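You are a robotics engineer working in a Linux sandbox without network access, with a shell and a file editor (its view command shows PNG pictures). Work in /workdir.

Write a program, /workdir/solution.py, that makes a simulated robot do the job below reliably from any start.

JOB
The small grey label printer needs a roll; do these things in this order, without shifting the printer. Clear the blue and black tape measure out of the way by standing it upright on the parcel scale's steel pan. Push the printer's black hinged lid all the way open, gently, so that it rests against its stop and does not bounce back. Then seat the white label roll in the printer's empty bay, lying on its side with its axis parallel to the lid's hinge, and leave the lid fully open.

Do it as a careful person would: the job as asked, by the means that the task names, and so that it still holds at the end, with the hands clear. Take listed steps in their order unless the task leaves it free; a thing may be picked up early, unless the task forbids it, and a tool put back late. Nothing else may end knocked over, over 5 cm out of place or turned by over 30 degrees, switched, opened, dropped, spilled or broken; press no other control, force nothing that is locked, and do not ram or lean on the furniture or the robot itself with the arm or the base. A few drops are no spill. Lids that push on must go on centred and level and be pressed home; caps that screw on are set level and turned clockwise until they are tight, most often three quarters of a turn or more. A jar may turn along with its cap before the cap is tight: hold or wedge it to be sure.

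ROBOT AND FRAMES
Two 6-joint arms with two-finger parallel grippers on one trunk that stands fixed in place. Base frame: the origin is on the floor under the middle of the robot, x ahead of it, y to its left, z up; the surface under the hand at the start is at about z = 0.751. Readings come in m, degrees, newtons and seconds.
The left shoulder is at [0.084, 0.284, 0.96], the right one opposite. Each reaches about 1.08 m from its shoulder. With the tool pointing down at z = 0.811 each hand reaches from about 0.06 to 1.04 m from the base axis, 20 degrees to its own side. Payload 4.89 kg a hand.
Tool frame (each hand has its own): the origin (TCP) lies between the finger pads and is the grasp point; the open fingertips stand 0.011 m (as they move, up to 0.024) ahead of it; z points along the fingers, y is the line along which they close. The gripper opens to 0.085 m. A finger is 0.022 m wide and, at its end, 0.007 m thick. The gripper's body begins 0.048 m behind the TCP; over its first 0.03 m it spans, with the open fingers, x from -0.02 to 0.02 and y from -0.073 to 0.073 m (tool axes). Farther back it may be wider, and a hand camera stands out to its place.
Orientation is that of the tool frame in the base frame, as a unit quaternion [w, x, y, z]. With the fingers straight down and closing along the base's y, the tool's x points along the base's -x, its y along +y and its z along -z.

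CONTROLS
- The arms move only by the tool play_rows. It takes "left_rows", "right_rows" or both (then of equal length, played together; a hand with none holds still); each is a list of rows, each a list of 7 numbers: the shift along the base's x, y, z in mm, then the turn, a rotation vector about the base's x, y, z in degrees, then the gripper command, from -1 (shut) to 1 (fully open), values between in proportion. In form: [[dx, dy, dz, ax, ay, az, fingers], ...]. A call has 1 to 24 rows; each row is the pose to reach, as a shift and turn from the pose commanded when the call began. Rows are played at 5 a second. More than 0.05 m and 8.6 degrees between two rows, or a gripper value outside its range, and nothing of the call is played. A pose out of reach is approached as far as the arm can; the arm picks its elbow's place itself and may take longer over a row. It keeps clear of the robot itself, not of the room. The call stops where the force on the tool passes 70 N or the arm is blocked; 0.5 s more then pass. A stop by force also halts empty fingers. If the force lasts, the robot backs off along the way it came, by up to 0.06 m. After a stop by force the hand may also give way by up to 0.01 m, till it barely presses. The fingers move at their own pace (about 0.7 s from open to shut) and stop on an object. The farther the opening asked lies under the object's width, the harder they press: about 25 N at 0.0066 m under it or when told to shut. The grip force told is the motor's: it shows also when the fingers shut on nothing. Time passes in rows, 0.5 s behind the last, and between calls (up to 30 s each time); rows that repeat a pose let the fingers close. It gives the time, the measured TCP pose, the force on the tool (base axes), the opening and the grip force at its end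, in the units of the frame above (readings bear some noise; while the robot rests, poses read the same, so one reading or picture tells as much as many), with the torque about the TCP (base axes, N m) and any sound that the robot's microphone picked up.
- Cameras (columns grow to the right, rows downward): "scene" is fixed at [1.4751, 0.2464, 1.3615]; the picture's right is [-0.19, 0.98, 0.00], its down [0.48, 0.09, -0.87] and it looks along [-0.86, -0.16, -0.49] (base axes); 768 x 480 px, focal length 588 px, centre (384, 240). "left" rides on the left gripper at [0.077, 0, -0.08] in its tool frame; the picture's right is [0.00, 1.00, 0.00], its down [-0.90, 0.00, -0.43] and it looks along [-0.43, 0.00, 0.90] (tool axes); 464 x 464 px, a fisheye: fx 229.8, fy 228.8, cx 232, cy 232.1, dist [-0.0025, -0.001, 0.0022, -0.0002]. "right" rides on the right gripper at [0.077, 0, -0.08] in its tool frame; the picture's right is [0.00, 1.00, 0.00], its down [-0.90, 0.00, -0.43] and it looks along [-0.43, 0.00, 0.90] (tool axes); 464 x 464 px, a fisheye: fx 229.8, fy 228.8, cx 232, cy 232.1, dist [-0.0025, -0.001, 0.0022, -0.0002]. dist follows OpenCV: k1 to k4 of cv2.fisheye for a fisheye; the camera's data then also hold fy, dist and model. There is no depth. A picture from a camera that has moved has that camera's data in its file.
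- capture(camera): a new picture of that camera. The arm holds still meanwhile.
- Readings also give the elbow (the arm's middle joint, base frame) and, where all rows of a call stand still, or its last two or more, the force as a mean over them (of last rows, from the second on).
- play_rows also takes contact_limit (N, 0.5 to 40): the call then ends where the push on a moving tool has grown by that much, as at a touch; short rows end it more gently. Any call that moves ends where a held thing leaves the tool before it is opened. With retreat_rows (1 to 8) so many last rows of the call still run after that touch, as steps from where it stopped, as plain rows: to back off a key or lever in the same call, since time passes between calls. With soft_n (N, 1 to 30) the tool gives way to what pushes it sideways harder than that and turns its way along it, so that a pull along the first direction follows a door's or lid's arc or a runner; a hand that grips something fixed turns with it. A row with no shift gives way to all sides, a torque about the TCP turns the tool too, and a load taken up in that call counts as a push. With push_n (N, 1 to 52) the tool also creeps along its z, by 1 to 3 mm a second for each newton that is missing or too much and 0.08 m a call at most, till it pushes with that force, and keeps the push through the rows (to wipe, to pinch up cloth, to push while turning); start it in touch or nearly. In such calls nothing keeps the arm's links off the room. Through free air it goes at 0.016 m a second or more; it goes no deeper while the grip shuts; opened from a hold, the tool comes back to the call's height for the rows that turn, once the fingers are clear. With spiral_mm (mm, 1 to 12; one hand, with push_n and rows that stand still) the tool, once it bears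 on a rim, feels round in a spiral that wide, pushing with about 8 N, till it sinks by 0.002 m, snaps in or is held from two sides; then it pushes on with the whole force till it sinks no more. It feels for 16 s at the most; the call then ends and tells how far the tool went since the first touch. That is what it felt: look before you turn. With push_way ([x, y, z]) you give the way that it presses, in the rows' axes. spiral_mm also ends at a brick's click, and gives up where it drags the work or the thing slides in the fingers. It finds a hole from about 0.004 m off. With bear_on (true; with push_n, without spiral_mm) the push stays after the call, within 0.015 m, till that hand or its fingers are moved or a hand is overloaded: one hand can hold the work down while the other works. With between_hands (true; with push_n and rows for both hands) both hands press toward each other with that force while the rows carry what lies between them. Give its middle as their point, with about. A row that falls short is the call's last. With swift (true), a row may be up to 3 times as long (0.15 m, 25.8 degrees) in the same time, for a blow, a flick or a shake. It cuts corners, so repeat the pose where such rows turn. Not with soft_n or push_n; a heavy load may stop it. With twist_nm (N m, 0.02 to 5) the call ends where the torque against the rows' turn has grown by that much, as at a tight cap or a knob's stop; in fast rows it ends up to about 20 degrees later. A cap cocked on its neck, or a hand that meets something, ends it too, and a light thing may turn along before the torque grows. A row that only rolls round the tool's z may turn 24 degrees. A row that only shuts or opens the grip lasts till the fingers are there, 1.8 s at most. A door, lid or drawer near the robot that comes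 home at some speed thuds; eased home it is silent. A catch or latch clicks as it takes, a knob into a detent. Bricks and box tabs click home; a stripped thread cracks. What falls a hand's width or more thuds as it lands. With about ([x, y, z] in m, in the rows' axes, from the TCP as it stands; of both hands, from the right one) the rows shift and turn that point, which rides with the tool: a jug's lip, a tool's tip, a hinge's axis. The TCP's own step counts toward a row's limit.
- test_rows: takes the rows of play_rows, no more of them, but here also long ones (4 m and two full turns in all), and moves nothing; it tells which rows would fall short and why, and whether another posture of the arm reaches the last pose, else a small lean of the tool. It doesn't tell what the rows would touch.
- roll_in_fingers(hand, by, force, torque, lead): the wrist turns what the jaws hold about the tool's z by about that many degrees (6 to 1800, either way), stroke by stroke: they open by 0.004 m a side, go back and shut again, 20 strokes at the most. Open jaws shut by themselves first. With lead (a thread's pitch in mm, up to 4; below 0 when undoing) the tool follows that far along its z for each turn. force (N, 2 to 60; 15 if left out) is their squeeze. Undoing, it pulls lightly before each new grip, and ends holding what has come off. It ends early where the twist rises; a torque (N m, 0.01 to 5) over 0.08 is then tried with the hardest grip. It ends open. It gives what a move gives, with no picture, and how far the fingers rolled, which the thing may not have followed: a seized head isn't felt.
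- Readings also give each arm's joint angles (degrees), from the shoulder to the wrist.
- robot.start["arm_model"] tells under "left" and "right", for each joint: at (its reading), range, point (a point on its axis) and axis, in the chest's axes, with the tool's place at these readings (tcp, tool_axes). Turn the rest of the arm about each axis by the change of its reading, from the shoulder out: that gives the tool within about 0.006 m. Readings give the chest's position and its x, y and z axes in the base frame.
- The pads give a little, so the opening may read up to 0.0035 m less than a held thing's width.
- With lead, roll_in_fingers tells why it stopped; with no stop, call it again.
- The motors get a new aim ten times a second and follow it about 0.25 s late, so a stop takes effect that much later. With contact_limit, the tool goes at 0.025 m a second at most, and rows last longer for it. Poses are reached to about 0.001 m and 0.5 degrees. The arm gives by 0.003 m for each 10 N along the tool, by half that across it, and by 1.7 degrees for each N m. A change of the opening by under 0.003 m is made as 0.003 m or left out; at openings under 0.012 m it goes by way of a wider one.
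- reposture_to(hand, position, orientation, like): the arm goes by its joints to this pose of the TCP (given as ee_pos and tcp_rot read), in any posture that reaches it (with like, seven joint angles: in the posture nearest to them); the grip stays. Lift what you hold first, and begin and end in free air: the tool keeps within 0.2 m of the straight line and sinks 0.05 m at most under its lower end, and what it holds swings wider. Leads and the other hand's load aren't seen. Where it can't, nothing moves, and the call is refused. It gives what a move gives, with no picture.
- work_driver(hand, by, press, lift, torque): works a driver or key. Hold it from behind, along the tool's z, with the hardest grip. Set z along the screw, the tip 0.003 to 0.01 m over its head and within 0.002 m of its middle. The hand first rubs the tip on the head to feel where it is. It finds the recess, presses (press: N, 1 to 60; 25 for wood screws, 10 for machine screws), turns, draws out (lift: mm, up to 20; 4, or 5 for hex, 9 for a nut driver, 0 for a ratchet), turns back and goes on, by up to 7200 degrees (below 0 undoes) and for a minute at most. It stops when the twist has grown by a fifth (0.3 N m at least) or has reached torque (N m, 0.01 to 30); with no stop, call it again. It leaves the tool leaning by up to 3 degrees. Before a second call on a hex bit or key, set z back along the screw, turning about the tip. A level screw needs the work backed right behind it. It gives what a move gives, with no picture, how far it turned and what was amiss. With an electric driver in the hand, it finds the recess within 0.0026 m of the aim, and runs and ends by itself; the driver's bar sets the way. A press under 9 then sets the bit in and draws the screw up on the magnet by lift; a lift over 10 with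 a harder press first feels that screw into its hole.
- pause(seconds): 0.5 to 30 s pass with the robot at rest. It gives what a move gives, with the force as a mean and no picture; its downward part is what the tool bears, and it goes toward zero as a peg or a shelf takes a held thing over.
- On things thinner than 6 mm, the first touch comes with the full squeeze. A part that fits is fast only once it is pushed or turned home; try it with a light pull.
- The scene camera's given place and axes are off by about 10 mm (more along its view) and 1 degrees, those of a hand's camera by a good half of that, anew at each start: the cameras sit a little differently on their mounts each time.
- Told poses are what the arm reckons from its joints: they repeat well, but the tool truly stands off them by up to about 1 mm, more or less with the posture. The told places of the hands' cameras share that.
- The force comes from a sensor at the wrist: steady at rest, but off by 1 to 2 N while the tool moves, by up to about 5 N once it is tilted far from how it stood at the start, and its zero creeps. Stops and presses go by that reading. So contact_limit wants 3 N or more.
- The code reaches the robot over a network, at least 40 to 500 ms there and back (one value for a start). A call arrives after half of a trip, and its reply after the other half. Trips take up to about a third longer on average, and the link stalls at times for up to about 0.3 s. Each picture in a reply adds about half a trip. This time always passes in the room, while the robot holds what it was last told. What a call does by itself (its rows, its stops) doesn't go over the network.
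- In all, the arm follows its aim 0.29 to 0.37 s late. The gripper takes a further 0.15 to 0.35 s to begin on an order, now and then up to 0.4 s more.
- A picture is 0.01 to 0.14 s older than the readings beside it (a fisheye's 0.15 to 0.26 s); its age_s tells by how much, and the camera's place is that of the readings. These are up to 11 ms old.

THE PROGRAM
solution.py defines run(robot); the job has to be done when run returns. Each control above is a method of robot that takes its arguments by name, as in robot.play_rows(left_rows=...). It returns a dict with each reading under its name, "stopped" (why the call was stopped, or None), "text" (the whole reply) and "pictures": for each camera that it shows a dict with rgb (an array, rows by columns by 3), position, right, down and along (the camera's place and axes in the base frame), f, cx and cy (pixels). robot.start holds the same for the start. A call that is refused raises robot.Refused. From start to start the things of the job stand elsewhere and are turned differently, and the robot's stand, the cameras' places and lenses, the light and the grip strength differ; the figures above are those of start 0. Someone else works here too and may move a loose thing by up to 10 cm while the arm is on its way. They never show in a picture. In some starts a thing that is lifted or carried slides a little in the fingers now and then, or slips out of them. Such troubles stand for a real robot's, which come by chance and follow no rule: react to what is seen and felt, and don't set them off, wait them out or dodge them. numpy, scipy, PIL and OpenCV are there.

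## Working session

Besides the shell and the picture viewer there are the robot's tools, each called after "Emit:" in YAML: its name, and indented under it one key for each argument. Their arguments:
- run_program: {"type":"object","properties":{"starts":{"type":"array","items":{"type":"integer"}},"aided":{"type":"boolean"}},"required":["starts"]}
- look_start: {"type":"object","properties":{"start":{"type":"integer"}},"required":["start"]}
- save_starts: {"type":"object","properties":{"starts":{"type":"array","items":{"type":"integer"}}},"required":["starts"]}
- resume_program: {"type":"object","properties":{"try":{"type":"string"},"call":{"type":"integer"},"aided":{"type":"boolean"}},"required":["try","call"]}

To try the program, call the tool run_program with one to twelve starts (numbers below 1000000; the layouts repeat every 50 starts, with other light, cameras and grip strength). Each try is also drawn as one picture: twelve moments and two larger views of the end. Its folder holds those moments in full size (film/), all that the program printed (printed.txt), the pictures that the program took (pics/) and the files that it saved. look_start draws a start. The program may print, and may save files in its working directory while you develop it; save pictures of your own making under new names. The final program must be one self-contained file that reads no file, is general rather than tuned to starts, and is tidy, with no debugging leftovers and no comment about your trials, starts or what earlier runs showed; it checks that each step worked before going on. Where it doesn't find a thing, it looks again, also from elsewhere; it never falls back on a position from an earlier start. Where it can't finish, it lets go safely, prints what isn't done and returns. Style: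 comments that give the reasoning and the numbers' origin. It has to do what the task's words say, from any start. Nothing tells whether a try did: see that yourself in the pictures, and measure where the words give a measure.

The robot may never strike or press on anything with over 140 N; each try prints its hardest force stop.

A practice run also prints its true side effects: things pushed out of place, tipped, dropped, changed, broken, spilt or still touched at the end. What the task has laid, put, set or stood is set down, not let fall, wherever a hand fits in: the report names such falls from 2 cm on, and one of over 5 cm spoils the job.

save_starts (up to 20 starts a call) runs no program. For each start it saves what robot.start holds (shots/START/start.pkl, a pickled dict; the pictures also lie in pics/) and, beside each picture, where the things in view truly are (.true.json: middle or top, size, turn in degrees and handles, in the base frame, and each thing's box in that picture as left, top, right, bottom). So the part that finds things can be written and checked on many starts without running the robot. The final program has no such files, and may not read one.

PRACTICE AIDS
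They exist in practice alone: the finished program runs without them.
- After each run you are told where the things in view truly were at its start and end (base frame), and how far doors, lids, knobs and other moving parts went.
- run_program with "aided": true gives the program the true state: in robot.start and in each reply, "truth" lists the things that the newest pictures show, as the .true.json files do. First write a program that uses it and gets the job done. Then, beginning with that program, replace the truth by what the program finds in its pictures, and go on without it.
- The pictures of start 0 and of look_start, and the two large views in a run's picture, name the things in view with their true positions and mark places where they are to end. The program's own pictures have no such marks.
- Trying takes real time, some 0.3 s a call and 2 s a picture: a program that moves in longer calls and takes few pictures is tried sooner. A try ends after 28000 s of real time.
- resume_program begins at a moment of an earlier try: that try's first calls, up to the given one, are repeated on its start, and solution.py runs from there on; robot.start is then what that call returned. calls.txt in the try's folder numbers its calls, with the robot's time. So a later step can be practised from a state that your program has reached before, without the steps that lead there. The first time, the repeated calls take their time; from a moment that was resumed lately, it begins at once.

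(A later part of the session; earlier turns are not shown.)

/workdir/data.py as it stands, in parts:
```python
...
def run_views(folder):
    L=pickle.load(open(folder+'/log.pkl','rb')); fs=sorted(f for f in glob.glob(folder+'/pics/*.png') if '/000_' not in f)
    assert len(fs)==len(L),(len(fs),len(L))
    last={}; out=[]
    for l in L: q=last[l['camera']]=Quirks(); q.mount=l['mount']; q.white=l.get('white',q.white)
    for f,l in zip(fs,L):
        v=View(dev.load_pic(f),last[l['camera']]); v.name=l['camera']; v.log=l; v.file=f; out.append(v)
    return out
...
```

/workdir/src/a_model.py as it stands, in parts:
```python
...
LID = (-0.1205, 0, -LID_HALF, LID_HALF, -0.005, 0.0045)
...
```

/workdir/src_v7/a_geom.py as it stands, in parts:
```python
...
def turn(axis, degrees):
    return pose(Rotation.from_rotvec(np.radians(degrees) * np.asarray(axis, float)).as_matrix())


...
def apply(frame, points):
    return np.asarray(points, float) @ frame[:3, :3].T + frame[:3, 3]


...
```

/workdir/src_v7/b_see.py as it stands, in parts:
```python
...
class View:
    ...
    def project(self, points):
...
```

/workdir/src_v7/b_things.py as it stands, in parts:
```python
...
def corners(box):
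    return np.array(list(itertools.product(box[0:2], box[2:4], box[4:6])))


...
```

```bash
cd /workdir && cat src/b_things.py src/a_model.py; cat data.py; cat brief.py; cat mk.sh
```

```text
# ---------------------------------------------------------------- finding the loose things and the lid

ROUND = np.radians(np.arange(0, 360, 15))
# Stages of a search: how many tries, and how far they scatter (m, degrees).
ROUGH = (500, 0.016, 180), (150, 0.008, 14), (150, 0.005, 9), (150, 0.003, 5)
TUMBLED = (5000, 0.014, 100), (2000, 0.008, 25), (1500, 0.005, 15), (1000, 0.004, 10), (500, 0.003, 7)
TWIN = (100, 0.002, 8), (100, 0.002, 6), (100, 0.0015, 4)
FINE = (150, 0.004, 7), (150, 0.003, 5), (150, 0.002, 3), (150, 0.0012, 2), (150, 0.0007, 1.2), (150, 0.0004, 0.7)


def corners(box):
    return np.array(list(itertools.product(box[0:2], box[2:4], box[4:6])))


def outline_contrast(view, image, bodies, margin):
    """For each convex body (given by its corners): the contrast across its outline, a margin (m) to either side."""
    rays = bodies - view.eye
    middle = rays.mean(1, keepdims=True)
    ahead, distance = unit(middle), np.linalg.norm(middle, axis=-1, keepdims=True)
    rays = rays * distance / np.maximum((rays * ahead).sum(-1, keepdims=True), 0.01)
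    right = unit(np.cross(view.camera[:3, 1], ahead))
    ways = np.cos(ROUND)[:, None] * right + np.sin(ROUND)[:, None] * np.cross(ahead, right)
    hull = np.take_along_axis(rays, (ways @ rays.transpose(0, 2, 1)).argmax(-1)[..., None], 1)
    sides = np.roll(hull, -1, 1) - hull
    points = view.eye + hull + np.linspace(0.1, 0.9, 4)[:, None, None, None] * sides
    outward = unit(np.cross(sides, ahead)) * np.maximum(margin, 1.5 * distance / view.focal[0])  # edges are 3 pixels soft
    return np.average(contrast(view, image, points - outward, points + outward).mean(0), 1, np.linalg.norm(sides, axis=-1))


def lid_angle(view, printer):
    """The angle at which the lid's outline is darkest against its surroundings, and its face nowhere white."""
    angles = np.arange(0, LID_STOP + 6, 0.5)
    frames = np.array([printer @ turn(Y, angle) for angle in angles])
    face = view.colour(placed(frames, grid(np.linspace(-0.11, -0.01, 9), np.linspace(-0.078, 0.078, 13), 0))).min(-1)
    brighter = outline_contrast(view, view.smooth.max(-1), placed(frames, corners(LID)), 0.003)
    return angles[np.argmin(brighter + 0.5 * np.mean(face > 0.55 * np.median(top_colour(view, printer)), 1))]


class Thing:
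    """A loose thing, found by trying out frames for its model in the pictures.

    Each kind tells which pixels have its colour and how high its middle rests, rates frames against
    each other, and gives a frame its merit, where 1 is just good enough. floor tells the height of
    what lies under a point; without it the thing may hang or lean in any way.
    """

    axis = np.zeros(3)  # about which a turn changes nothing, if it has one

    def refine(self, views, frames, stages, floor=None):
        """Shifts and turns one frame or several at random, ever less, going on from the best tries each time."""
        dice = np.random.default_rng(0)
        frames = frames.reshape(-1, 4, 4)
        for count, spread, swing in stages:
            tries = frames[np.arange(count) % len(frames)]
            shifts, turns = dice.normal(size=(2, count, 3)) * (np.arange(count) >= len(frames))[:, None]
            tries[:, :3, 3] += spread * shifts
            turns, idle = swing * turns * (Z if floor else 1), tries[:, :3, :3] @ self.axis
            turns -= idle * (idle * turns).sum(1, keepdims=True)
            tries[:, :3, :3] = Rotation.from_rotvec(turns, degrees=True).as_matrix() @ tries[:, :3, :3]
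            if floor:
                tries[:, 2, 3] = floor(tries[:, :3, 3]) + self.height(frames[0])
            frames = tries[np.argsort(-sum(self.rate(view, tries, spread) for view in views))[:6 + count // 70]]
        return frames[0]

    def seeds(self, views, floor, around, within):
        """Points in space at which all views show a patch of its colour and of about its size."""
        steps = np.arange(-within - 0.06, within + 0.06, 0.004)
        points = np.stack(np.meshgrid(steps, steps, [0.04] if len(views) == 1 else np.arange(0.03, 0.14, 0.015)), -1)
        near = np.linalg.norm(points[..., :2], axis=-1) < within
        points[..., :2] += around[:2]
        points[..., 2] += floor(points)
        patch = np.inf
        for view in views:
            pixels = view.project(points)
            plan = view.sample(pixels, self.colour(view)) * view.inside(pixels)
            patch = np.minimum(patch, ndimage.gaussian_filter(plan, (4, 4, 0)) - ndimage.gaussian_filter(plan, (12, 12, 0)))
        peaks = (patch == ndimage.maximum_filter(patch, (15, 15, 5))) & (patch > max(1e-3, 0.1 * patch[near].max())) & near
        return points[peaks][np.argsort(-patch[peaks])[:6 // len(views)]]

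    def spot(self, views, floor, around, within):
        """Its frame, if the views show it no farther than that from a point; else None."""
        seeds = self.seeds(views, floor, around, within)

        def merit(frame):
            merits = [self.merit(view, frame) for view in views]
            return min(np.mean(merits), 1.6 * min(merits))

        def rating(frame):
            return sum(self.rate(view, frame[None], 0.002)[0] for view in views)

        frames = [self.refine(views, shift(seed) @ rest, ROUGH, floor) for seed in seeds for rest in self.rests]
        frames = [self.refine(views, frame, FINE, floor) for frame in sorted(frames, key=merit)[-3:]]
        if len(views) == 1:
            return max((f for f in frames if merit(f) >= 0.8), key=merit, default=None)
        found = [(rating(f), f) for f in frames]
        for seed in seeds:
            leaning = self.refine(views, shift(seed), TUMBLED)
            leaning = self.refine(views, max((self.refine(views, leaning @ twin, TWIN) for twin in self.twins), key=rating), FINE)
            found.append((0.85 * rating(leaning), leaning))  # free to move in more ways, it has to fit clearly better
        return max((f for f in found if merit(f[1]) >= 1), key=lambda f: f[0], default=(0, None))[1]


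class Tape(Thing):
    """Its frame has x along its length toward the hook, y through its faces and z up from its foot.

    The black case is round above and square below. Each face bears a blue disc of 54 mm, one
    with a black label, one with a steel clip; a blue slider sits on the rim.
    """

    name, radius = "tape measure", 0.047
    box = (-0.036, 0.036, -0.017, 0.017, -TAPE_FOOT, TAPE_FOOT)
    rests = np.eye(4), turn(X, 90), turn(X, -90), turn(Y, 101), turn(Y, -101)  # on its foot, a face or a flank
    twins = [turn(Y, pitch) @ turn(Z, flip) for pitch in range(0, 360, 30) for flip in (0, 180)]
    case = np.array([(0.034 * np.cos(a) - 0.001, y, 0.0445 * np.sin(a) - 0.012) for y in (-0.015, 0.015) for a in ROUND[:13]]
                    + [(x, y, -0.032) for y in (-0.015, 0.015) for x in (-0.035, 0.033)])

    def __init__(self):
        step, skin = 0.0045, []  # patches: place, normal times area, and whether blue or black
        for x, z, side in itertools.product(*[step * np.arange(-7, 8)] * 2, (-1, 1)):
            label = side < 0 and abs(x) < 0.0195 and abs(z) < 0.0115
            clip = side > 0 and abs(x) < 0.01 and z > -0.02
            if np.hypot(x, z) < 0.032:
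                skin.append((x, 0.017 * side, z, *(side * step ** 2 * Y), np.hypot(x, z) < 0.0272 and not (label or clip)))
        for angle, y in itertools.product(range(-176, 180, 8), step * np.arange(-2.5, 3)):
            out, slider = apply(turn(Y, angle), Z), 30 < angle < 57 and abs(y) < 0.008
            skin.append((*((0.035 if slider else 0.032) * out + y * Y), *(step ** 2 * out), slider))
        for angle, side in itertools.product(range(0, 360, 10), (-1, 1)):  # the discs' bevels show even edge-on
            out = apply(turn(Y, angle), Z)
            skin.append((*(0.026 * out + 0.017 * side * Y), *(step ** 2 * (0.3 * out + 0.6 * side * Y)), True))
        skin = np.array(skin)
        self.points, self.normals, self.blue = skin[:, :3] - 0.0015 * X, skin[:, 3:6], skin[:, 6] > 0

    @classmethod
    def height(cls, frame):
        return 0.0015 - (cls.case @ frame[2, :3]).min()  # the case's outline lies inside its rounded edges

    @staticmethod
    @functools.lru_cache(maxsize=4)
    def colour(view):
        """How surely each pixel is its blue: the measure is about 0.3 there, and under 0.1 on grey and on the cyan mat."""
        red, green, blue = np.moveaxis(view.smooth / view.quirks.white, -1, 0)
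        return np.interp((blue - green - 0.3 * abs(green - red)) / (blue + 15), (0.11, 0.22), (0, 1))

    def areas(self, view, frames):
        """Pixels that should be blue and are; that should be blue; and that should be black but are blue."""
        points = placed(frames, self.points)
        sight, pixels = view.eye - points, view.project(points)
        facing = (self.normals @ frames[:, :3, :3].transpose(0, 2, 1) * sight).sum(-1)
        area = np.maximum(facing, 0) * view.focal[0] ** 2 / np.linalg.norm(sight, axis=-1) ** 3 * view.inside(pixels)
        blue = area * view.sample(pixels, self.colour(view))
        return blue[:, self.blue].sum(1), area[:, self.blue].sum(1), blue[:, ~self.blue].sum(1)

    def darkness(self, view, frames, margin):
        return -outline_contrast(view, view.smooth[..., 1], placed(frames, self.case), margin)

    def rate(self, view, frames, spread):
        right, due, wrong = self.areas(view, frames)
        unit_area = 0.0005 * (view.focal[0] / np.linalg.norm(frames[0, :3, 3] - view.eye)) ** 2
        return (2 * right - 0.7 * due - 0.5 * wrong) / unit_area + 3 * self.darkness(view, frames, spread)

    def merit(self, view, frame):
        right, due, wrong = self.areas(view, frame[None])
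        return float(((right - 0.5 * wrong) / (due + 20) + self.darkness(view, frame[None], 0.002))[0]) / 0.5


class Roll(Thing):
    """Its frame has x along its axis."""

    name, radius, axis = "roll", 0.064, X
    box = (-ROLL_HALF, ROLL_HALF, -ROLL_RADIUS, ROLL_RADIUS, -ROLL_RADIUS, ROLL_RADIUS)
    rests = np.eye(4), turn(Y, 90)
    twins = np.eye(4), turn(Y, 90), turn(Z, 90)
    rims = np.array([(x, ROLL_RADIUS * np.cos(a), ROLL_RADIUS * np.sin(a)) for x in (-ROLL_HALF, ROLL_HALF) for a in ROUND])

    @staticmethod
    def height(frame):
        return ROLL_HALF * abs(frame[2, 0]) + ROLL_RADIUS * np.hypot(*frame[2, 1:3])

    @staticmethod
    @functools.lru_cache(maxsize=4)
    def colour(view):
        return view.smooth.min(-1)

    def rate(self, view, frames, spread):
        return outline_contrast(view, self.colour(view), placed(frames, self.rims), spread)

    def merit(self, view, frame):
        return float(self.rate(view, frame[None], 0.002)[0]) / 0.3

    def in_bay(self, views, printer):
        """Whether it lies level in the cradle, along the hinge; and its frame, if it is in the bay at all."""
        seat = printer @ ROLL_SEATED
        level = self.refine(views, seat, FINE, lambda points: seat[2, 3] - ROLL_RADIUS)
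        askew = self.refine(views, raised(0.03, seat), TUMBLED + FINE)
        level_merit, askew_merit = (np.mean([self.merit(view, frame) for view in views]) for frame in (level, askew))
        if level_merit < max(0.65 * askew_merit, 0.5):  # the bay's walls may hide half of a seated roll's outline
            # In an empty bay the free fit wanders off onto the printer's white top.
            return False, askew if askew_merit > 0.8 and apart(askew, seat) < 0.045 else None
        # Its crown is about 0.65 times as bright as the printer's top, the empty bay 0.07 times.
        crown = apply(seat, grid(np.linspace(-0.04, 0.04, 9), (-0.02, 0, 0.02), 0.036))
        white = any(np.percentile(view.colour(crown) / top_colour(view, printer), 10) > 0.25 for view in views)
        seated = white and apart(level, seat) < 0.01 and abs(level[:3, 0] @ seat[:3, 0]) > 0.99
        return seated, seat if seated else None

# ---------------------------------------------------------------- the things and their sizes
# Sizes (m) are measured from hand camera pictures and by touch. The printer's frame has its origin
# in the middle of the hinge: u runs from the printer's front to the hinge, v along the hinge, z up.

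BENCH_Z = 0.751  # about, in the base frame; the survey finds the true height
HINGE_UP, PAN_UP = 0.118, 0.061  # over the bench
TOP_Z, TOP_FRONT, TOP_REAR, TOP_HALF = 0.0055, -0.21, -0.1225, 0.0847  # the white top before the lid
LID_HALF = 0.0845
LID_AJAR, LID_STAYS, LID_STOP = 1.3, 66, 100  # degrees: the middle of the gap over its catch; where friction holds it; its stop
LID = (-0.1205, 0, -LID_HALF, LID_HALF, -0.005, 0.0045)
RIB_U, RIB_LENGTH = -0.1115, 0.06  # the low grip on the lid
BOARD = (-0.34, 0.04, -2, 0.33, -HINGE_UP, -0.115)  # the wood on which the printer and the scale stand
PAN = (-0.185, 0.185, -0.13, 0.13, -PAN_UP, 0)
SCALE, PANEL_Z = (-0.195, 0.195, -0.205, 0.135, -PAN_UP, 0), -0.015  # with the panel in front
TAPE_FOOT, TAPE_THICK, TAPE_ACROSS = 0.0335, 0.032, 0.067
ROLL_RADIUS, ROLL_HALF = 0.04, 0.05
ROLL_SEATED = shift((-0.066, 0, -0.059)) @ turn(Z, 90)  # in the bay's cradle
PRINTER = (-0.212, 0.005, -0.085, 0.085, -0.115, TOP_Z)
PRINTER_PARTS = [
    (-0.212, TOP_REAR, -0.085, 0.085, -0.115, TOP_Z), (-0.19, -0.16, -0.06, 0.06, 0, 0.014),  # its front and keys
    (-0.285, -0.21, -0.065, 0.065, -0.115, -0.085),  # its tray
    (TOP_REAR, 0.005, -0.085, 0.085, -0.115, -0.045),  # the bay, up to the tops of the side guides
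    (TOP_REAR, 0, -0.085, -0.077, -0.115, -0.005), (TOP_REAR, 0, 0.077, 0.085, -0.115, -0.005),  # its side walls
    (-0.008, 0.005, -0.085, 0.085, -0.115, -0.005)]  # its rear wall
# The printer has its fixed place on the packing bench, so the rest of the bench is known from it.
FURNITURE = [
    ("lamp post", (-0.395, -0.36, 0.224, 2, -0.12, 1.5)),  # widened outward, so that no arm reaches round behind it
    ("lamp switch", (-0.433, -0.395, 0.209, 0.267, 0.232, 0.32)),
    ("shut carton", (0.06, 0.30, -0.635, -0.165, -0.118, 0.133)),
    ("open carton", (-0.34, 0.03, -1.15, -0.56, -0.115, 0.235)),
    ("lamp boxes", (-0.45, -0.36, -1.1, -0.484, -0.118, 0.11)),
    ("socket", (-0.175, -0.065, 0.215, 0.31, -0.115, 0.02)),
    ("bench", (-0.78, 0.42, -2, 0.33, -0.2, -0.115))]


class Room:
    """What the arms have to keep clear of, and what loose things may rest on."""

    def __init__(self):
        self.bench = None  # the printer's frame as first found; it stays if the printer is nudged
        self.printer = None
        self.pan = None
        self.things = {}  # name: (frame, box)

    def swing_lid(self, angle):
        self.things["lid"] = self.printer @ turn(Y, angle if angle > 10 else 0), (*LID[:5], 0.015)  # with its rib

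    def obstacles(self):
        if self.bench is None:
            return [("anything on the bench", np.eye(4), (0.2, 2, -2, 2, 0, 1.11))]
        return ([(name, self.bench, box) for name, box in FURNITURE] + [("printer", self.printer, box) for box in PRINTER_PARTS]
                + [(name, *thing) for name, thing in self.things.items()])

    def clearance(self, points):
        return np.min([box_gap(points, frame, box) for _, frame, box in self.obstacles()], 0)

    def floor(self, points):
        """The height of the top that lies under each point."""
        height = np.full(points.shape[:-1], self.bench[2, 3] - HINGE_UP)
        for frame, box in ((self.bench, BOARD), (self.pan, (*SCALE[:5], PANEL_Z)), (self.pan, PAN), (self.printer, PRINTER)):
            if frame is not None:
                height = np.where(box_gap(points, frame, (*box[:4], -9, 9)) < 0, frame[2, 3] + box[5], height)
        return height
from off import *
import os
def run_views(folder):
    L=pickle.load(open(folder+'/log.pkl','rb')); fs=sorted(f for f in glob.glob(folder+'/pics/*.png') if '/000_' not in f)
    assert len(fs)==len(L),(len(fs),len(L))
    last={}; out=[]
    for l in L: q=last[l['camera']]=Quirks(); q.mount=l['mount']; q.white=l.get('white',q.white)
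    for f,l in zip(fs,L):
        v=View(dev.load_pic(f),last[l['camera']]); v.name=l['camera']; v.log=l; v.file=f; out.append(v)
    return out
def tpose(t): return shift(t.get('top',t.get('centre')))@turn(Z,t['yaw'])
def vortho(v,F,a,b,res):
    A,B=np.meshgrid(np.arange(*a,res),np.arange(*b,res)[::-1]); P=apply(F,np.stack([A,B,0*A],-1))
    uv=v.project(P).astype(np.float32); return cv2.remap(v.rgb[:,:,::-1].copy(),uv[...,0],uv[...,1],cv2.INTER_CUBIC).clip(0,255)
import sys,glob,re,numpy as np
def nums(s): return [float(x) for x in re.findall(r'-?\d+\.?\d*',s)]
for f in sorted(glob.glob('runs/%s*/notes.txt'%sys.argv[1]),key=lambda f:nums(f)):
    out=[]; extra=[]
    for l in open(f):
        w=l.split(); 
        if l.startswith('   #'):
            if 'held thing' in l: out.append(w[0]+'DROP')
            elif 'heard: click' not in l: extra.append(l.strip()[:160])
            continue
        tag=w[2]
        if tag=='TROUBLE': extra.append(w[0]+' '+l.split('TROUBLE')[1].split(' lid ')[0].strip())
        elif 'NONE' in l: out.append(w[0]+tag[:4]+'0')
        elif tag in('pan','found','near') and 'err' in l:
            e=nums(l.split('err')[1].split('tilt')[0]); 
            if np.hypot(*e[:2])>(10 if tag=='pan' else 3) or abs(e[3])>6: out.append('%s%s err%s'%(w[0],tag,np.round(e).astype(int).tolist()))
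        elif tag=='down': out.append('down%.0f'%(1000*float(w[-1])))
        elif tag=='touch': out.append('tilt%.0f'%float(w[-1]))
        elif tag=='let': out.append('ajar%s/%sN'%(w[5],w[-1]))
        elif tag=='probe': out.append('p%.1f'%(1000*float(w[-1])))
        elif tag=='SAG': out.append(w[0]+'SAG')
        elif tag=='entry': out.append('in%.1f'%(1000*nums(l.split('gap')[1])[1]))
        elif tag=='arc' and w[3]!='None': extra.append(l[:90])
        elif tag=='stop': out.append('stop'+w[-1])
        elif tag=='seat': out.append('seat%.0f'%(1000*float(w[-1])))
        elif tag=='bay': out.append('bay'+l.split('merit ')[1].split(']')[0].replace('  ',' ')+']')
        elif tag=='end': out.append('END %s %s'%(w[1],re.sub(r'[ .]+',' ',l.split('lid')[1].split('F')[0]) if 'lid' in l else ''))
    print(f.split('/')[1][9:],*out[:24]); 
    for e in extra[:8]: print('     ',e)
#!/bin/bash
# ./mk.sh -> dev build; ./mk.sh final -> final build
P="src/a_head.py src/a_geom.py src/a_model.py src/b_see.py src/b_printer.py src/b_things.py src/c_arm.py src/d_move.py src/e_plan.py src/f_job.py"
if [ "$1" = final ]; then cat $P | grep -v 'self\.note(' > solution.py; else cat $P src/z_dev.py $1 > solution.py; fi
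python3 -m pyflakes solution.py 2>/dev/null || python3 -c "import ast;ast.parse(open('solution.py').read())"
```

```bash
cd /workdir && cat src/b_see.py src/d_move.py src/c_arm.py src/a_head.py
```

```text
# ---------------------------------------------------------------- pictures

class Quirks:
    """What is learnt about a camera on the way."""

    def __init__(self):
        self.mount = np.zeros(6)  # how it sits off its told place: turn and shift, in its own axes
        self.white = np.ones(3)  # the colour that it gives to white


class View:
    """A picture with its camera."""

    def __init__(self, picture, quirks):
        self.quirks = quirks
        self.rgb = np.asarray(picture["rgb"], np.float32)
        self.smooth = cv2.GaussianBlur(self.rgb, (0, 0), 0.8)
        axes = np.array([picture[k] for k in ("right", "down", "along")]).T
        self.told = pose(Rotation.from_matrix(axes).as_matrix(), picture["position"])
        self.focal = np.array([picture["f"], picture.get("fy", picture["f"])])
        self.centre = np.array([picture["cx"], picture["cy"]]) - 0.5
        self.dist = picture["dist"] if picture.get("model") == "fisheye" else None

    @property
    def camera(self):
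        mount = self.quirks.mount
        return self.told @ pose(Rotation.from_rotvec(mount[:3]).as_matrix(), mount[3:])

    @property
    def eye(self):
        return self.camera[:3, 3]

    def _stretch(self, angle):
        return 1 + sum(k * angle ** (2 * n + 2) for n, k in enumerate(self.dist))

    def project(self, points):
        camera = self.camera
        local = (points - camera[:3, 3]) @ camera[:3, :3]
        if self.dist is None:
            scale = 1 / np.maximum(local[..., 2:], 1e-3)
        else:
            off = np.linalg.norm(local[..., :2], axis=-1, keepdims=True) + 1e-12
            angle = np.arctan2(off, local[..., 2:])
            scale = angle * self._stretch(angle) / off
        return self.centre + self.focal * scale * local[..., :2]

    def rays(self, pixels):
        flat = (np.asarray(pixels, float) - self.centre) / self.focal
        off = np.linalg.norm(flat, axis=-1, keepdims=True) + 1e-12
        angle = np.arctan(off) if self.dist is None else off / self._stretch(off / self._stretch(off))
        return np.concatenate([flat / off * np.sin(angle), np.cos(angle)], -1) @ self.camera[:3, :3].T

    def on_level(self, pixels, height):
        """Where the pixels' rays meet the level plane at that height."""
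        rays, eye = self.rays(pixels), self.eye
        return eye + rays * (height - eye[2]) / np.minimum(rays[..., 2:], -1e-3)

    def inside(self, pixels):
        """Whether the pixels show the room, and neither the lens's rim nor the gripper."""
        rows, columns = self.rgb.shape[:2]
        ok = (pixels > 1).all(-1) & (pixels < (columns - 2, rows - 2)).all(-1)
        if self.dist is None:
            return ok
        across, down = np.moveaxis((pixels - self.centre) / self.focal, -1, 0)
        gripper = down > np.where(abs(across) > 0.3, 0.17, 0.63)  # the open fingers, and the palm between them
        return ok & ~gripper & (np.hypot(across, down) < 1.03)

    def sample(self, pixels, image=None):
        image = self.smooth if image is None else image
        at = np.moveaxis(pixels[..., ::-1], -1, 0)
        if image.ndim == 2:
            return ndimage.map_coordinates(image, at, order=1, mode="nearest")
        return np.stack([self.sample(pixels, image[..., k]) for k in range(image.shape[2])], -1)

    def colour(self, points):
        return self.sample(self.project(points))

    def tint(self, channel):
        """How far that colour channel stands over the other two, as a share of it."""
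        image = self.smooth / self.quirks.white
        return (image[..., channel] - np.delete(image, channel, -1).max(-1)) / (image[..., channel] + 15)


def blobs(mask, least):
    """The middles and areas (pixels) of the convex hulls of the mask's patches."""
    found = []
    for outline in cv2.findContours(mask.astype(np.uint8), cv2.RETR_LIST, cv2.CHAIN_APPROX_NONE)[0]:
        m = cv2.moments(cv2.convexHull(outline))
        if m["m00"] >= least and cv2.contourArea(outline, oriented=True) <= 0:  # not a hole
            found.append((np.array([m["m10"], m["m01"]]) / m["m00"], m["m00"]))
    return found


def grid(xs, ys, z):
    return np.array([(x, y, z) for x in xs for y in ys])


def contrast(view, image, inner, outer):
    """By what share the image is brighter at the inner points than at the outer ones; 0 where out of sight."""
    pixels = view.project(np.array([inner, outer]))
    levels = view.sample(pixels, image)
    return (levels[0] - levels[1]) / (levels.max(0) + 40) * view.inside(pixels[1])


def find_edge(view, image, points, darkward, reach):
    """Near each of a row of points: the pixel where the image falls most steeply, going darkward.

    Also tells which of them are sure, and the image's level on the bright side.
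    """
    pixels = view.project(points)
    normal = unit(np.gradient(pixels, axis=0)[:, ::-1] * (1, -1))
    normal *= np.sign(((view.project(points + 0.001 * darkward) - pixels) * normal).sum(-1, keepdims=True))
    offsets = np.arange(-reach - 1, reach + 1.01, 0.25)
    track = pixels[:, None] + offsets[:, None] * normal[:, None]
    level = view.sample(track, image)
    fall = -4 * ndimage.gaussian_filter1d(level, 2.5, axis=1, order=1, mode="nearest")
    peak = fall.argmax(1)
    sure = (fall.max(1) > 0.035 * level[:, 0] + 1) & (abs(offsets[peak]) < reach) & view.inside(track).all(1)
    return track[np.arange(len(peak)), peak], sure, level[:, 0]


def line_misses(view, ends, pixels):
    """By how many pixels these lie off the straight line through the two points."""
    return view.rays(pixels) @ unit(np.cross(*(ends - view.eye))) * view.focal[0]

# ---------------------------------------------------------------- moving

OPEN, SHUT = 1.0, -1.0
JAW = 0.085  # full opening
SAG = 0.025  # a load that meets something has slid by about the height at which it was carried over it


class Failed(Exception):
    """Something did not work this time."""


class Stuck(Exception):
    """The job cannot be finished."""


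def first(choices, what):
    for choice in choices:
        return choice
    raise Failed("the arm has no room or reach to " + what)


def jaws(width):
    """Gripper command for that opening."""
    return float(np.clip(2 * width / JAW - 1, SHUT, OPEN))


class Hand:
    """One arm with its gripper. The room tells what it has to keep clear of."""

    def __init__(self, robot, side, room):
        self.robot, self.side, self.room = robot, side, room
        self.arm = Arm(robot.start, side)
        self.other = None
        self.grip = OPEN
        self.load = None  # what it carries: middle (tool frame), radius, width between the fingers
        self.read(robot.start)
        self.aim = self.pose  # the commanded pose, from which rows count

    def read(self, reply):
        rot = Rotation.from_quat(np.roll(reply[self.side + "_tcp_rot"], -1)).as_matrix()
        self.pose = pose(rot, reply[self.side + "_ee_pos"])
        self.force = np.array(reply[self.side + "_force"])
        self.gap = reply[self.side + "_finger_gap"]

    def holds(self):
        return self.load is not None and abs(self.gap - self.load[2]) < 0.006

    def play(self, poses, grip=None, **options):
        """Goes through these poses; returns why it was stopped, or None."""
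        self.grip = self.grip if grip is None else grip
        for begin in range(0, len(poses), 24):
            part = poses[begin:begin + 24]
            rows = [[*(1000 * (p[:3, 3] - self.aim[:3, 3])), *turn_between(self.aim, p), self.grip] for p in part]
            reply = self.robot.play_rows(**{self.side + "_rows": np.round(rows, 3).tolist()}, **options)
            self.read(reply)
            # A row out of reach is cut short without a stop being told, so compare for oneself.
            stopped = reply["stopped"] or ("it fell short" if apart(self.pose, part[-1]) > 0.015 else None)
            self.aim = self.pose if stopped else part[-1]
            if "blocked" in (stopped or ""):  # a link has met something, so the next plan has to leave more room
                self.arm.padding += 0.004
            if self.load and not self.holds():
                raise Failed("the load has slipped out of the fingers")
            if stopped:
                return stopped
        return None

    def set_grip(self, grip):
        self.load = None
        self.play([self.aim] * 4, grip)

    def feel(self):
        """The force at rest, which is much steadier than that read in motion."""
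        self.read(self.robot.pause(seconds=0.5))
        return self.force

    def go(self, goal, step=0.02, **options):
        """Straight to the goal, so far a row."""
        return self.play(line(self.aim, goal, step), **options)

    def touch(self, goal, step, limit=3):
        """Straight toward the goal until something is in the way; tells whether something was.

        The force reading wavers in motion, so a touch counts only when a second try gets no farther.
        """
        for attempt in range(8):
            before = self.pose
            stopped = self.go(goal, min(step, 0.001) if attempt else step, contact_limit=limit + 0.5 * (attempt > 0))
            if not stopped or "blocked" in stopped or (attempt and apart(self.pose, before) < 0.0015):
                break
        return bool(stopped)

    def room_left(self, poses, touching=(), slack=0):
        """For each pose, the least distance to anything in the room; below 0 also when out of reach.

        The gripper may come near the things named in touching; the hand is taken to be thinner by slack.
        """
        poses = np.asarray(poses).reshape(-1, 4, 4)
        _, spare, centres, radii = self.arm.solve(poses)
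        radii[:len(HAND_BALLS)] -= slack
        left = (spare - 4) * 0.002  # a degree of joint travel counts like 2 mm of room
        for name, frame, box in self.room.obstacles():
            skip = len(GRIPPER_BALLS) if name in touching else 0
            left = np.minimum(left, (box_gap(centres[:, skip:], frame, box) - radii[skip:]).min(1))
        if self.load:
            left = np.minimum(left, self.room.clearance(placed(poses, self.load[0][None])[:, 0]) - self.load[1])
        _, _, others, other_radii = self.other.arm.solve(self.other.pose)
        between = np.linalg.norm(centres[:, ::2, None] - others[0, ::2], axis=-1) - radii[::2, None] - other_radii[::2]
        return np.minimum(left, between.min((1, 2)) - 0.03)

    def ranked(self, options, touching=(), least=0.002, start=None, slack=0):
        """The options that leave that much room, the best first, each as its cost, poses and note."""
        options = list(options)
        if not options:
            return []
        dislikes, poses, notes = zip(*options)
        poses = np.array(poses)
        room = self.room_left(poses, touching, slack).reshape(poses.shape[:2]).min(1)
        rolls = self.arm.solve(poses)[0][:, 5].reshape(poses.shape[:2])
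        rolling = abs(np.diff(rolls, prepend=self.arm.solve(self.aim if start is None else start)[0][0, 5])).sum(1)
        cost = np.array(dislikes) + 0.05 * np.exp((least - room) / 0.01) + 2e-5 * rolling
        return [(cost[k], poses[k], notes[k]) for k in np.argsort(cost) if room[k] >= least and abs(rolls[k]).max() < 165]

    def route(self, start, goal):
        """A clear way, or None. Two via poses are bent away from what is in the way."""
        needed = min(0.02, *(self.room_left([start, goal]) - 0.004))
        rolls = self.arm.solve([start, goal])[0][:, 5] * self.arm.sense
        ends = [np.r_[place[:3, 3], place[:3, 2], roll] for place, roll in zip((start, goal), rolls)]
        vias = np.linspace(*ends, 5)[1::2]
        spread = np.array([0.08, 0.08, 0.08, 0.2, 0.2, 0.0, 25.0])  # of a via's place, direction and roll

        def rate(trial):
            stops = [start, *self.arm.rolled(trial[:, :3], unit(trial[:, 3:6]), trial[:, 6]), goal]
            way = [p for a, b in zip(stops, stops[1:]) for p in self.arm.sweep(a, b)]
            left = self.room_left(way)
            return 0.04 * len(way) + 10 * np.maximum(0.04 - left, 0).sum() + 100 * max(needed - left.min(), 0), way, left.min()

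        best = rate(vias)
        dice = np.random.default_rng(0)
        for attempt in range(600):
            if best[2] > 0.035 or (attempt > 120 and best[2] >= needed):
                break
            trial = vias + dice.normal(size=vias.shape) * spread * dice.uniform(0.2, 1.2) * (dice.random(vias.shape) < 0.5)
            rated = rate(trial)
            if rated[0] < best[0]:
                vias, best = trial, rated
        return best[1] if best[2] >= needed else None

    def travel(self, goals, grip=None):
        """To the first of the goals that there is a way to. It leads through free air, so nothing should stop it."""
        way = first(filter(None, (self.route(self.aim, goal) for goal in goals)), "get there")
        stopped = self.play([*way, way[-1], way[-1]], grip)
        if stopped:
            raise Failed("the %s arm did not get through: %s" % (self.side, stopped))
        self.aim = self.pose  # at rest in free air the two agree; this clears what earlier stops left unknown

    def low_way(self, goal):
        """A way for the load: if there is room, straight and just clear of things, so that it has not far to fall."""
        way = np.array([self.aim, *self.arm.sweep(self.aim, goal, 0.03)])
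        middles = placed(way, self.load[0][None])
        heights = self.room.bench[2, 3] + np.arange(-0.05, 0.3, 0.004)
        clear = self.room.clearance(middles * (1, 1, 0) + heights[:, None] * Z) > self.load[1] + 0.01
        span = np.linalg.norm(middles[..., :2] - middles[:, 0, :2], axis=-1)
        way[:, 2, 3] += (heights[clear.argmax(1)] - span).max(1) - middles[:, 0, 2]  # slopes of 45 degrees at most
        stops = [self.aim, *way, goal]
        if self.room_left(way).min() > min(0.008, self.room_left([way[0], goal]).min() - 0.002) > -0.004:
            return [p for a, b in zip(stops, stops[1:]) for p in line(a, b, 0.045)]
        return line(self.aim, way[0]) + first(filter(None, [self.route(way[0], goal)]), "carry its load")

    def carry(self, goal):
        """Takes the load to the goal, or over it. A load that has slid down in the fingers is felt
        when it meets something, before it is dragged, and is carried higher from there on."""
        for _ in range(4):
            if not self.play([*self.low_way(goal), goal, goal], contact_limit=5):
                self.aim = self.pose
                return
            self.other.robot.job.note("SAG")  # self.note(
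            self.go(raised(SAG, self.aim), 0.01)
            goal = raised(SAG, goal)
            self.load[0][:] -= SAG * self.aim[2, :3]
        raise Failed("the load keeps meeting something")

# ---------------------------------------------------------------- the arm's shape and reach

# Balls (x, y, z, radius; tool frame) that cover the open gripper, and then its camera and the last wrist link.
GRIPPER_BALLS = ([(x, y, 0.005, 0.0065) for x in (-0.005, 0.005) for y in (-0.046, 0.046)]
                 + [(0, y, z, r) for y in (-0.052, 0.052) for z, r in ((-0.014, 0.012), (-0.045, 0.024), (-0.075, 0.024))]
                 + [(0, 0, -0.07, 0.03)])
HAND_BALLS = np.array(GRIPPER_BALLS + [(0.085, 0, -0.095, 0.026), (-0.04, 0, -0.105, 0.034)]
                      + [(0, 0, z, 0.043) for z in (-0.11, -0.15, -0.19, -0.23, -0.26)])


class Arm:
    """Closed-form kinematics of one arm, in the elbow-up posture that it starts in.

    Three parallel joints swing in an upright plane that the first joint aims; the wrist stands
    out sideways from that plane. All lengths and signs are read from the robot's arm model.
    """

    def __init__(self, start, side):
        model = start["arm_model"][side]
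        used = [0, 1, 3, 4, 5, 6]  # the third entry is a dummy joint
        point = np.array(model["point"])[used] + start["chest position"]
        axis = np.array(model["axis"])[used]
        across = axis[1]
        self.limits = np.array(model["range"])[used]
        self.base = point[0]
        self.sense = np.sign(axis[0, 2])  # the two arms are mirror images
        self.out = (point - self.base) @ across
        flat = point - np.outer(self.out, across)
        self.upper, self.fore = np.linalg.norm(np.diff(flat[1:4], axis=0), axis=1)
        self.wrist = abs((point[5] - point[4]) @ axis[4])
        self.hand = abs((np.array(model["tcp"]) + start["chest position"] - point[4]) @ axis[5])
        self.padding = 0.0  # added to the links' thickness

    def _plane(self, tcp, tool_z):
        """Heading of the arm's plane, its normal, and the direction of the middle wrist link."""
        centre = tcp - self.hand * tool_z - self.base
        span = np.maximum(np.hypot(centre[:, 0], centre[:, 1]), abs(self.out[4]) + 1e-6)
        heading = np.arctan2(centre[:, 1], centre[:, 0]) - np.arcsin(self.out[4] / span)
        across = np.stack([-np.sin(heading), np.cos(heading), 0 * heading], -1)
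        return centre, heading, across, unit(np.cross(tool_z, across))

    def solve(self, poses):
        """For tool poses: joint angles, degrees left to the nearest limit, and covering balls."""
        poses = np.asarray(poses).reshape(-1, 4, 4)
        tool_x, tool_y, tool_z, tcp = (poses[:, :3, k] for k in range(4))
        centre, heading, across, link = self._plane(tcp, tool_z)
        ahead = np.cross(across, Z)
        inner = centre - self.wrist * link
        r, h = (inner * ahead).sum(-1), inner[:, 2]
        cos_elbow = (r * r + h * h - self.upper ** 2 - self.fore ** 2) / (2 * self.upper * self.fore)
        bend = np.arccos(np.clip(cos_elbow, -1, 1))
        lean = np.arctan2(r, h) - np.arctan2(self.fore * np.sin(bend), self.upper + self.fore * np.cos(bend))
        q = np.degrees(np.stack([
            self.sense * heading, lean, bend,
            lean + bend + np.arctan2(link[:, 2], (link * ahead).sum(-1)),
            np.arccos(np.clip(self.sense * (tool_z * across).sum(-1), -1, 1)),
            self.sense * np.arctan2((tool_y * link).sum(-1), -(tool_x * link).sum(-1))], -1))
        spare = np.minimum(q - self.limits[:, 0], self.limits[:, 1] - q).min(-1)
        # The wrist is singular where the tool lies along the plane's normal: keep 20 degrees off.
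        spare = np.minimum(spare, np.minimum(q[:, 4], 180 - q[:, 4]) - 20)
        spare = np.minimum(spare, q[:, 3] - 20)  # below that the hand folds back under the forearm
        spare = np.where(np.hypot(centre[:, 0], centre[:, 1]) > 0.22, spare, -90)

        elbow = self.base + self.upper * (np.sin(lean)[:, None] * ahead + np.cos(lean)[:, None] * Z)
        wrist2 = self.base + inner
        wrist1 = wrist2 + (self.out[3] - self.out[4]) * across
        outward = -np.sign(self.out[4]) * across
        balls = [(self.base + t * (elbow - self.base) + self.out[1] * across, 0.062) for t in np.linspace(0, 1, 7)]
        forearm = np.linspace(0, 1, 21)
        girth = np.interp(forearm, (0.15, 0.2, 0.6, 0.7), (0.06, 0.039, 0.039, 0.044))  # a tube with a collar at each end
        balls += zip(elbow + forearm[:, None, None] * (wrist1 - elbow), girth)
        balls += [((wrist1 + wrist2) / 2, 0.042), (wrist2 + 0.04 * link, 0.042)]
        caps = wrist1 + 0.035 * outward, wrist2 - 0.025 * link, self.base + centre - 0.025 * tool_z  # of the wrist's joints
        balls += zip(caps, (0.062, 0.058, 0.058))
        hand = np.einsum("nij,kj->nki", poses[:, :3, :3], HAND_BALLS[:, :3]) + tcp[:, None]
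        centres = np.concatenate([hand, np.stack([c for c, _ in balls], 1)], 1)
        return q, spare, centres, np.r_[HAND_BALLS[:, 3], [radius + self.padding for _, radius in balls]]

    def sweep(self, a, b, step=0.04):
        """Poses from a to b: the TCP goes straight and the last joint never passes its end stop."""
        rolls = self.solve([a, b])[0][:, 5] * self.sense
        t = np.linspace(0, 1, 121)[:, None]
        tcp = a[:3, 3] + t * (b[:3, 3] - a[:3, 3])
        tool_z = unit(a[:3, 2] + t * (b[:3, 2] - a[:3, 2]))
        way = self.rolled(tcp, tool_z, rolls[0] + t[:, 0] * (rolls[1] - rolls[0]))
        turns = Rotation.from_matrix(way[1:, :3, :3] @ way[:-1, :3, :3].transpose(0, 2, 1)).magnitude()
        effort = np.cumsum(np.maximum(np.degrees(turns) / 6.0, np.linalg.norm(np.diff(tcp, axis=0), axis=1) / step))
        marks = np.linspace(0, effort[-1], int(effort[-1]) + 2)[1:-1]
        return list(way[np.searchsorted(effort, marks) + 1]) + [b]

    def rolled(self, tcp, tool_z, roll):
        """Tool poses from their places, directions and last joint angles."""
        link = self._plane(tcp, tool_z)[3]
        roll = np.radians(roll)[:, None]
        tool_x = -np.cos(roll) * link - np.sin(roll) * np.cross(tool_z, link)
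        out = np.tile(np.eye(4), (len(tcp), 1, 1))
        out[:, :3] = np.stack([tool_x, np.cross(tool_z, tool_x), tool_z, tcp], -1)
        return out

"""Loads the label printer: the tape measure onto the scale, the lid open, the roll into the bay.

The printer is found by its two coloured keys and measured with a hand camera from several sides,
which also shows how that camera sits. The nearer arm does all the work. Every step begins with a
look: if that shows it done, the next one follows; if not, it is tried from what is seen. So a
thing that was moved or has slipped out is simply found and taken again.
"""
```

```bash
cd /workdir && cat off.py | head -80; cat src/z_dev.py; grep -n "check\|TROUBLE" runs/043_start169/notes.txt | cut -c1-160 | head -40
```

```text
import dev,time,glob,pickle
exec(''.join(open('src/%s.py'%n).read() for n in ['a_geom','a_model','b_see','b_printer']+(['b_things'] if glob.glob('src/b_things.py') else [])+['c_arm','d_move','e_plan','f_job']))
class Rb: pass
def mock(s):
    r=Rb(); r.start=dev.start(s); j=Job(r); F=j.room.printer=j.room.bench=dev.true_frame(s)
    h=j.hand=j.hands[s in(13,19)]; h.other.pose=shift((0.42,0.5*np.sign(h.other.arm.base[1]),1.24))@DOWN
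    return j,h,F
def why(h,poses,touching=()):
    poses=np.asarray(poses).reshape(-1,4,4); q,sp,c,rad=h.arm.solve(poses); out=[((sp.min()-4)*.002,'joint',sp.argmin())]
    for name,fr,box in h.room.obstacles():
        k=11*(name in touching); g=box_gap(c[:,k:],fr,box)-rad[k:]; i=np.unravel_index(g.argmin(),g.shape); out.append((g.min(),name+':ball%d'%(i[1]+k),i[0]))
    return ['%.0f %s p%d'%(1000*g,n,i) for g,n,i in sorted(out)[:2]]


import pickle
np.set_printoptions(precision=4,suppress=True,linewidth=200)
LM={'bench lamp switch':(-0.4355,0.238),'print button':(-0.175,0.045),'printer switch':(-0.175,-0.045)}
def true_frame(T,far=True):
    a=[(0,0)]; b=[T['printer lid']['pivot'][:2]]
    for k,v in LM.items():
        if k in T and (far or 'print' in k): a.append(v); b.append(T[k]['centre'][:2])
    a=np.array(a);b=np.array(b); A=(a-a.mean(0))@[1,1j];B=(b-b.mean(0))@[1,1j]
    y=np.angle((B*A.conj()).sum()); F=np.eye(4); F[:2,:2]=[[np.cos(y),-np.sin(y)],[np.sin(y),np.cos(y)]]
    F[:2,3]=b.mean(0)-F[:2,:2]@a.mean(0); F[2,3]=T['printer lid']['pivot'][2]
    return F
def say(*a): print(*a,file=open('notes.txt','a'))
class Spy:
    def __init__(s,robot):
        s.r=robot; s.start=robot.start; s.Refused=robot.Refused; s.T={}; s.log=[]; s.calls=[]; s.F=None; s.n=0; s.see(robot.start)
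    def see(s,r):
        for t in r.get('truth') or []: s.T[t['name']]=t
        if s.F is None and 'printer lid' in s.T and 'print button' in s.T: s.F=true_frame(s.T); s.p0=np.array(s.T['printer lid']['pivot']); s.c0=np.array(s.T['print button']['centre'])
    def __getattr__(s,name):
        def call(**k):
            r=getattr(s.r,name)(**k); s.n+=1; s.see(r)
            s.calls.append((s.n,name,k,{a:b for a,b in r.items() if a!='pictures'}))
            if name=='capture':
                j=s.job; q=j.quirks[k['camera']]; s.log.append(dict(n=s.n,camera=k['camera'],truth=dict(s.T),printer=j.room.printer,bench=j.room.bench,pan=j.room.pan,mount=q.mount.copy(),white=q.white,hand=j.hand.pose,F=s.F,things=dict(j.room.things)))
            else:
                x=[l for l in r['text'].split('\n') if l and not l.startswith(('left','right','chest','time','truth'))]
                if (x or r['stopped']) and not ('contact_limit' in k and 'heard' not in r['text'] and 'as was asked' in str(r['stopped'])): say('   #%d'%s.n,str(x).replace('; the commanded pose is now the measured one','')[:250])
            return r
        return call
def note(self,tag,*more,frame=None,name=None,views=(),thing=None):
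    s=self.robot; h=self.hand; F=self.room.printer; out=['#%d %.0fs %s'%(s.n,s.calls[-1][3].get('time_s',0) if s.calls else 0,tag)]
    if name:
        t=s.T.get({'roll':'label roll'}.get(name,name)); m=180 if name=='roll' else 360
        if frame is None: out+=['NONE']
        else:
            out+=[name[:4],'at',apply(inverse(F),frame[:3,3]).round(3),'up',frame[2,:3].round(),'merit',np.round([thing.merit(v,frame) for v in views],2)]
            if t: D=inverse(shift(t.get('top',t.get('centre')))@turn(Z,t['yaw']))@frame; out+=['err',(D[:3,3]*1000).round(1),round((np.degrees(np.arctan2(D[1,0],D[0,0]))+m/2)%m-m/2,1),'tilt',t.get('tilt')]
    elif tag in('first','survey','check'):
        if s.F is not None: D=inverse(true_frame(s.T,False) if tag=='check' else s.F)@F; out+=['err at rib',((apply(D,(-0.11,0,0))-(-0.11,0,0))*1000).round(1),np.degrees(D[1,0]).round(2),'lid',s.T['printer lid']['now']]
    else:
        if 'printer lid' in s.T and s.F is not None: t=s.T['printer lid']; out+=['lid',t['now'],((t['pivot']-s.p0)*1000).round(0),((s.T['print button']['centre']-s.c0)*1000).round(0)]
        if F is not None: out+=['F',(h.force@F[:3,:3]).round(1),'gap',h.gap]
    say(*out,*[np.round(m,4) for m in more])
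Job.note=note
def run(robot):
    spy=Spy(robot); job=spy.job=Job(spy)
    try: job.run()
    finally: pickle.dump(spy.log,open('log.pkl','wb')); pickle.dump(spy.calls,open('calls.pkl','wb'))
16:#46 0s check err at rib [ 1.  -0.1 -0.3] -0.04 lid -0.0 60 20.5
18:#52 0s check err at rib [ 1.  -0.1 -0.3] -0.04 lid -0.0 60 24.5
21:#78 0s check err at rib [ 1.  -0.1 -0.3] -0.04 lid -0.0 57 24.0
24:#105 0s check err at rib [ 1.  -0.1 -0.3] -0.04 lid -0.0 57 24.0
27:#132 0s check err at rib [ 1.  -0.1 -0.3] -0.04 lid -0.0 57 24.5
30:#159 0s check err at rib [ 1.  -0.1 -0.3] -0.04 lid -0.0 57 5.5
42:#204 0s check err at rib [ 0.5 -0.4 -0.6] -0.26 lid 100.0 57 100.5
46:#214 0s TROUBLE the roll has moved lid 100.0 [-2.  0.  0.] [-1.  1.  0.] F [-0.4 -0.1 -0.6] gap 0.0849
47:#216 0s check err at rib [ 0.5 -0.4 -0.6] -0.26 lid 100.0 59 95.5
53:#232 574s TROUBLE the load has slipped out of the fingers lid 100.0 [-2.  0.  0.] [-1.  1.  0.] F [-0.7 -0.2 -0.3] gap 0.0849
54:#234 0s check err at rib [ 0.5 -0.4 -0.6] -0.26 lid 100.0 60 100.5
57:#241 0s TROUBLE the arm has no room or reach to take the roll lid 100.0 [-2.  0.  0.] [-1.  1.  0.] F [-0.7 -0.4  0.1] gap 0.0849
58:#243 0s check err at rib [ 0.5 -0.4 -0.6] -0.26 lid 100.0 60 101.5
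61:#249 0s TROUBLE the arm has no room or reach to take the roll lid 100.0 [-2.  0.  0.] [-1.  1.  0.] F [-0.3 -0.9 -0.5] gap 0.0849
62:#251 0s check err at rib [ 0.5 -0.4 -0.6] -0.26 lid 100.0 60 101.5
65:#257 0s TROUBLE the arm has no room or reach to take the roll lid 100.0 [-2.  0.  0.] [-1.  1.  0.] F [ 0.   0.  -0.4] gap 0.0849
66:#259 0s check err at rib [ 0.5 -0.4 -0.6] -0.26 lid 100.0 60 101.0
69:#265 0s TROUBLE the arm has no room or reach to take the roll lid 100.0 [-2.  0.  0.] [-1.  1.  0.] F [-0.5 -0.2 -0.3] gap 0.0849
70:#267 0s check err at rib [ 0.5 -0.4 -0.6] -0.26 lid 100.0 60 101.0
73:#273 0s TROUBLE the arm has no room or reach to take the roll lid 100.0 [-2.  0.  0.] [-1.  1.  0.] F [-0.4 -0.9 -0.7] gap 0.0849
74:#275 0s check err at rib [ 0.5 -0.4 -0.6] -0.26 lid 100.0 60 101.0
77:#281 0s TROUBLE the arm has no room or reach to take the roll lid 100.0 [-2.  0.  0.] [-1.  1.  0.] F [-0.2 -0.4 -0.3] gap 0.0849
78:#283 0s check err at rib [ 0.5 -0.4 -0.6] -0.26 lid 100.0 60 101.0
81:#289 0s TROUBLE the arm has no room or reach to take the roll lid 100.0 [-2.  0.  0.] [-1.  1.  0.] F [-0.6 -0.4 -0.7] gap 0.0849
82:#291 0s check err at rib [ 0.5 -0.4 -0.6] -0.26 lid 100.0 60 101.0
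85:#297 0s TROUBLE the arm has no room or reach to take the roll lid 100.0 [-2.  0.  0.] [-1.  1.  0.] F [-0.7 -0.4 -0.3] gap 0.0849
86:#299 0s check err at rib [ 0.5 -0.4 -0.6] -0.26 lid 100.0 60 101.0
89:#305 0s TROUBLE the arm has no room or reach to take the roll lid 100.0 [-2.  0.  0.] [-1.  1.  0.] F [-0.6 -0.7 -0.5] gap 0.0849
90:#307 0s check err at rib [ 0.5 -0.4 -0.6] -0.26 lid 100.0 60 101.5
93:#313 0s TROUBLE the arm has no room or reach to take the roll lid 100.0 [-2.  0.  0.] [-1.  1.  0.] F [-0.4 -0.8 -0.8] gap 0.0849
94:#315 0s check err at rib [ 0.5 -0.4 -0.6] -0.26 lid 100.0 60 101.0
97:#321 0s TROUBLE the arm has no room or reach to take the roll lid 100.0 [-2.  0.  0.] [-1.  1.  0.] F [-0.6 -0.5 -0.7] gap 0.0849
98:#323 0s check err at rib [ 0.5 -0.4 -0.6] -0.26 lid 100.0 60 101.0
101:#329 0s TROUBLE the arm has no room or reach to take the roll lid 100.0 [-2.  0.  0.] [-1.  1.  0.] F [-0.4 -0.8 -1.1] gap 0.0849
102:#331 0s check err at rib [ 0.5 -0.4 -0.6] -0.26 lid 100.0 60 101.0
105:#337 0s TROUBLE the arm has no room or reach to take the roll lid 100.0 [-2.  0.  0.] [-1.  1.  0.] F [-0.4 -0.8 -1. ] gap 0.0849
106:#339 0s check err at rib [ 0.5 -0.4 -0.6] -0.26 lid 100.0 60 101.0
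109:#345 0s TROUBLE the arm has no room or reach to take the roll lid 100.0 [-2.  0.  0.] [-1.  1.  0.] F [-1.4 -0.7 -0.8] gap 0.0849
110:#347 0s check err at rib [ 0.5 -0.4 -0.6] -0.26 lid 100.0 60 101.0
113:#353 0s TROUBLE the arm has no room or reach to take the roll lid 100.0 [-2.  0.  0.] [-1.  1.  0.] F [-0.6 -0.6 -1.4] gap 0.0849
```

```bash
cd /workdir && cat > t80.py <<'E'
from data import *
import sys
# all check views of aided runs: lid angle read vs. truth
rows=[]
for folder in sorted(glob.glob('runs/0[34][0-9]_*')):
    if not os.path.exists(folder+'/log.pkl') or not os.path.exists(folder+'/notes.txt'): continue
    for l in open(folder+'/notes.txt'):
        w=l.split()
        if len(w)>3 and w[2]=='check' and 'lid' in w:
            try:
                k=w.index('lid'); rows.append((folder,int(w[0][1:]),float(w[k+1]),float(w[-1])))
            except Exception as e: pass
pickle.dump(rows,open('lidrows.pkl','wb'))
print(len(rows))
import collections
for lo,hi in((-1,3),(3,90),(90,101)):
    e=np.array([r[3]-r[2] for r in rows if lo<=r[2]<hi]); print(lo,hi,len(e),np.percentile(e,[0,1,5,50,95,99,100]) if len(e) else '')
print([(r[0][5:],*r[1:]) for r in rows if abs(r[3]-r[2])>7])
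E
python3 t80.py
cat > t81.py <<'E'
from data import *
V=run_views('runs/043_start169')
v=[v for v in V if v.log['n']==46][0]
P=v.log['printer']
im=cv2.resize(v.rgb[:,:,::-1].copy(),None,fx=2,fy=2,interpolation=cv2.INTER_CUBIC)
for a,c in((0,(0,255,0)),(22,(0,0,255))):
    for p in v.project(apply(P@turn(Y,a),corners(LID))): cv2.circle(im,tuple(int(x) for x in 2*p+.5),2,c,-1)
cv2.imwrite('m.png',im)
E
python3 t81.py
```

```text
313
-1 3 56 [-2.1   -0.945  0.     2.    24.    24.5   24.5  ]
3 90 0 
90 101 257 [-8.   -6.72 -4.6   1.    2.5   3.72  5.  ]
[('033_start102', 40, -0.0, 8.0), ('033_start4', 118, 100.0, 92.5), ('034_start119', 43, -0.0, 18.0), ('034_start127', 46, -0.0, 7.5), ('034_start128', 42, -0.0, 12.5), ('041_start139', 124, 100.0, 92.0), ('043_start169', 46, -0.0, 20.5), ('043_start169', 52, -0.0, 24.5), ('043_start169', 78, -0.0, 24.0), ('043_start169', 105, -0.0, 24.0), ('043_start169', 132, -0.0, 24.5)][ WARN:0@1.255] global loadsave.cpp:1063 imwrite_ Unsupported depth image for selected encoder is fallbacked to CV_8U.
```

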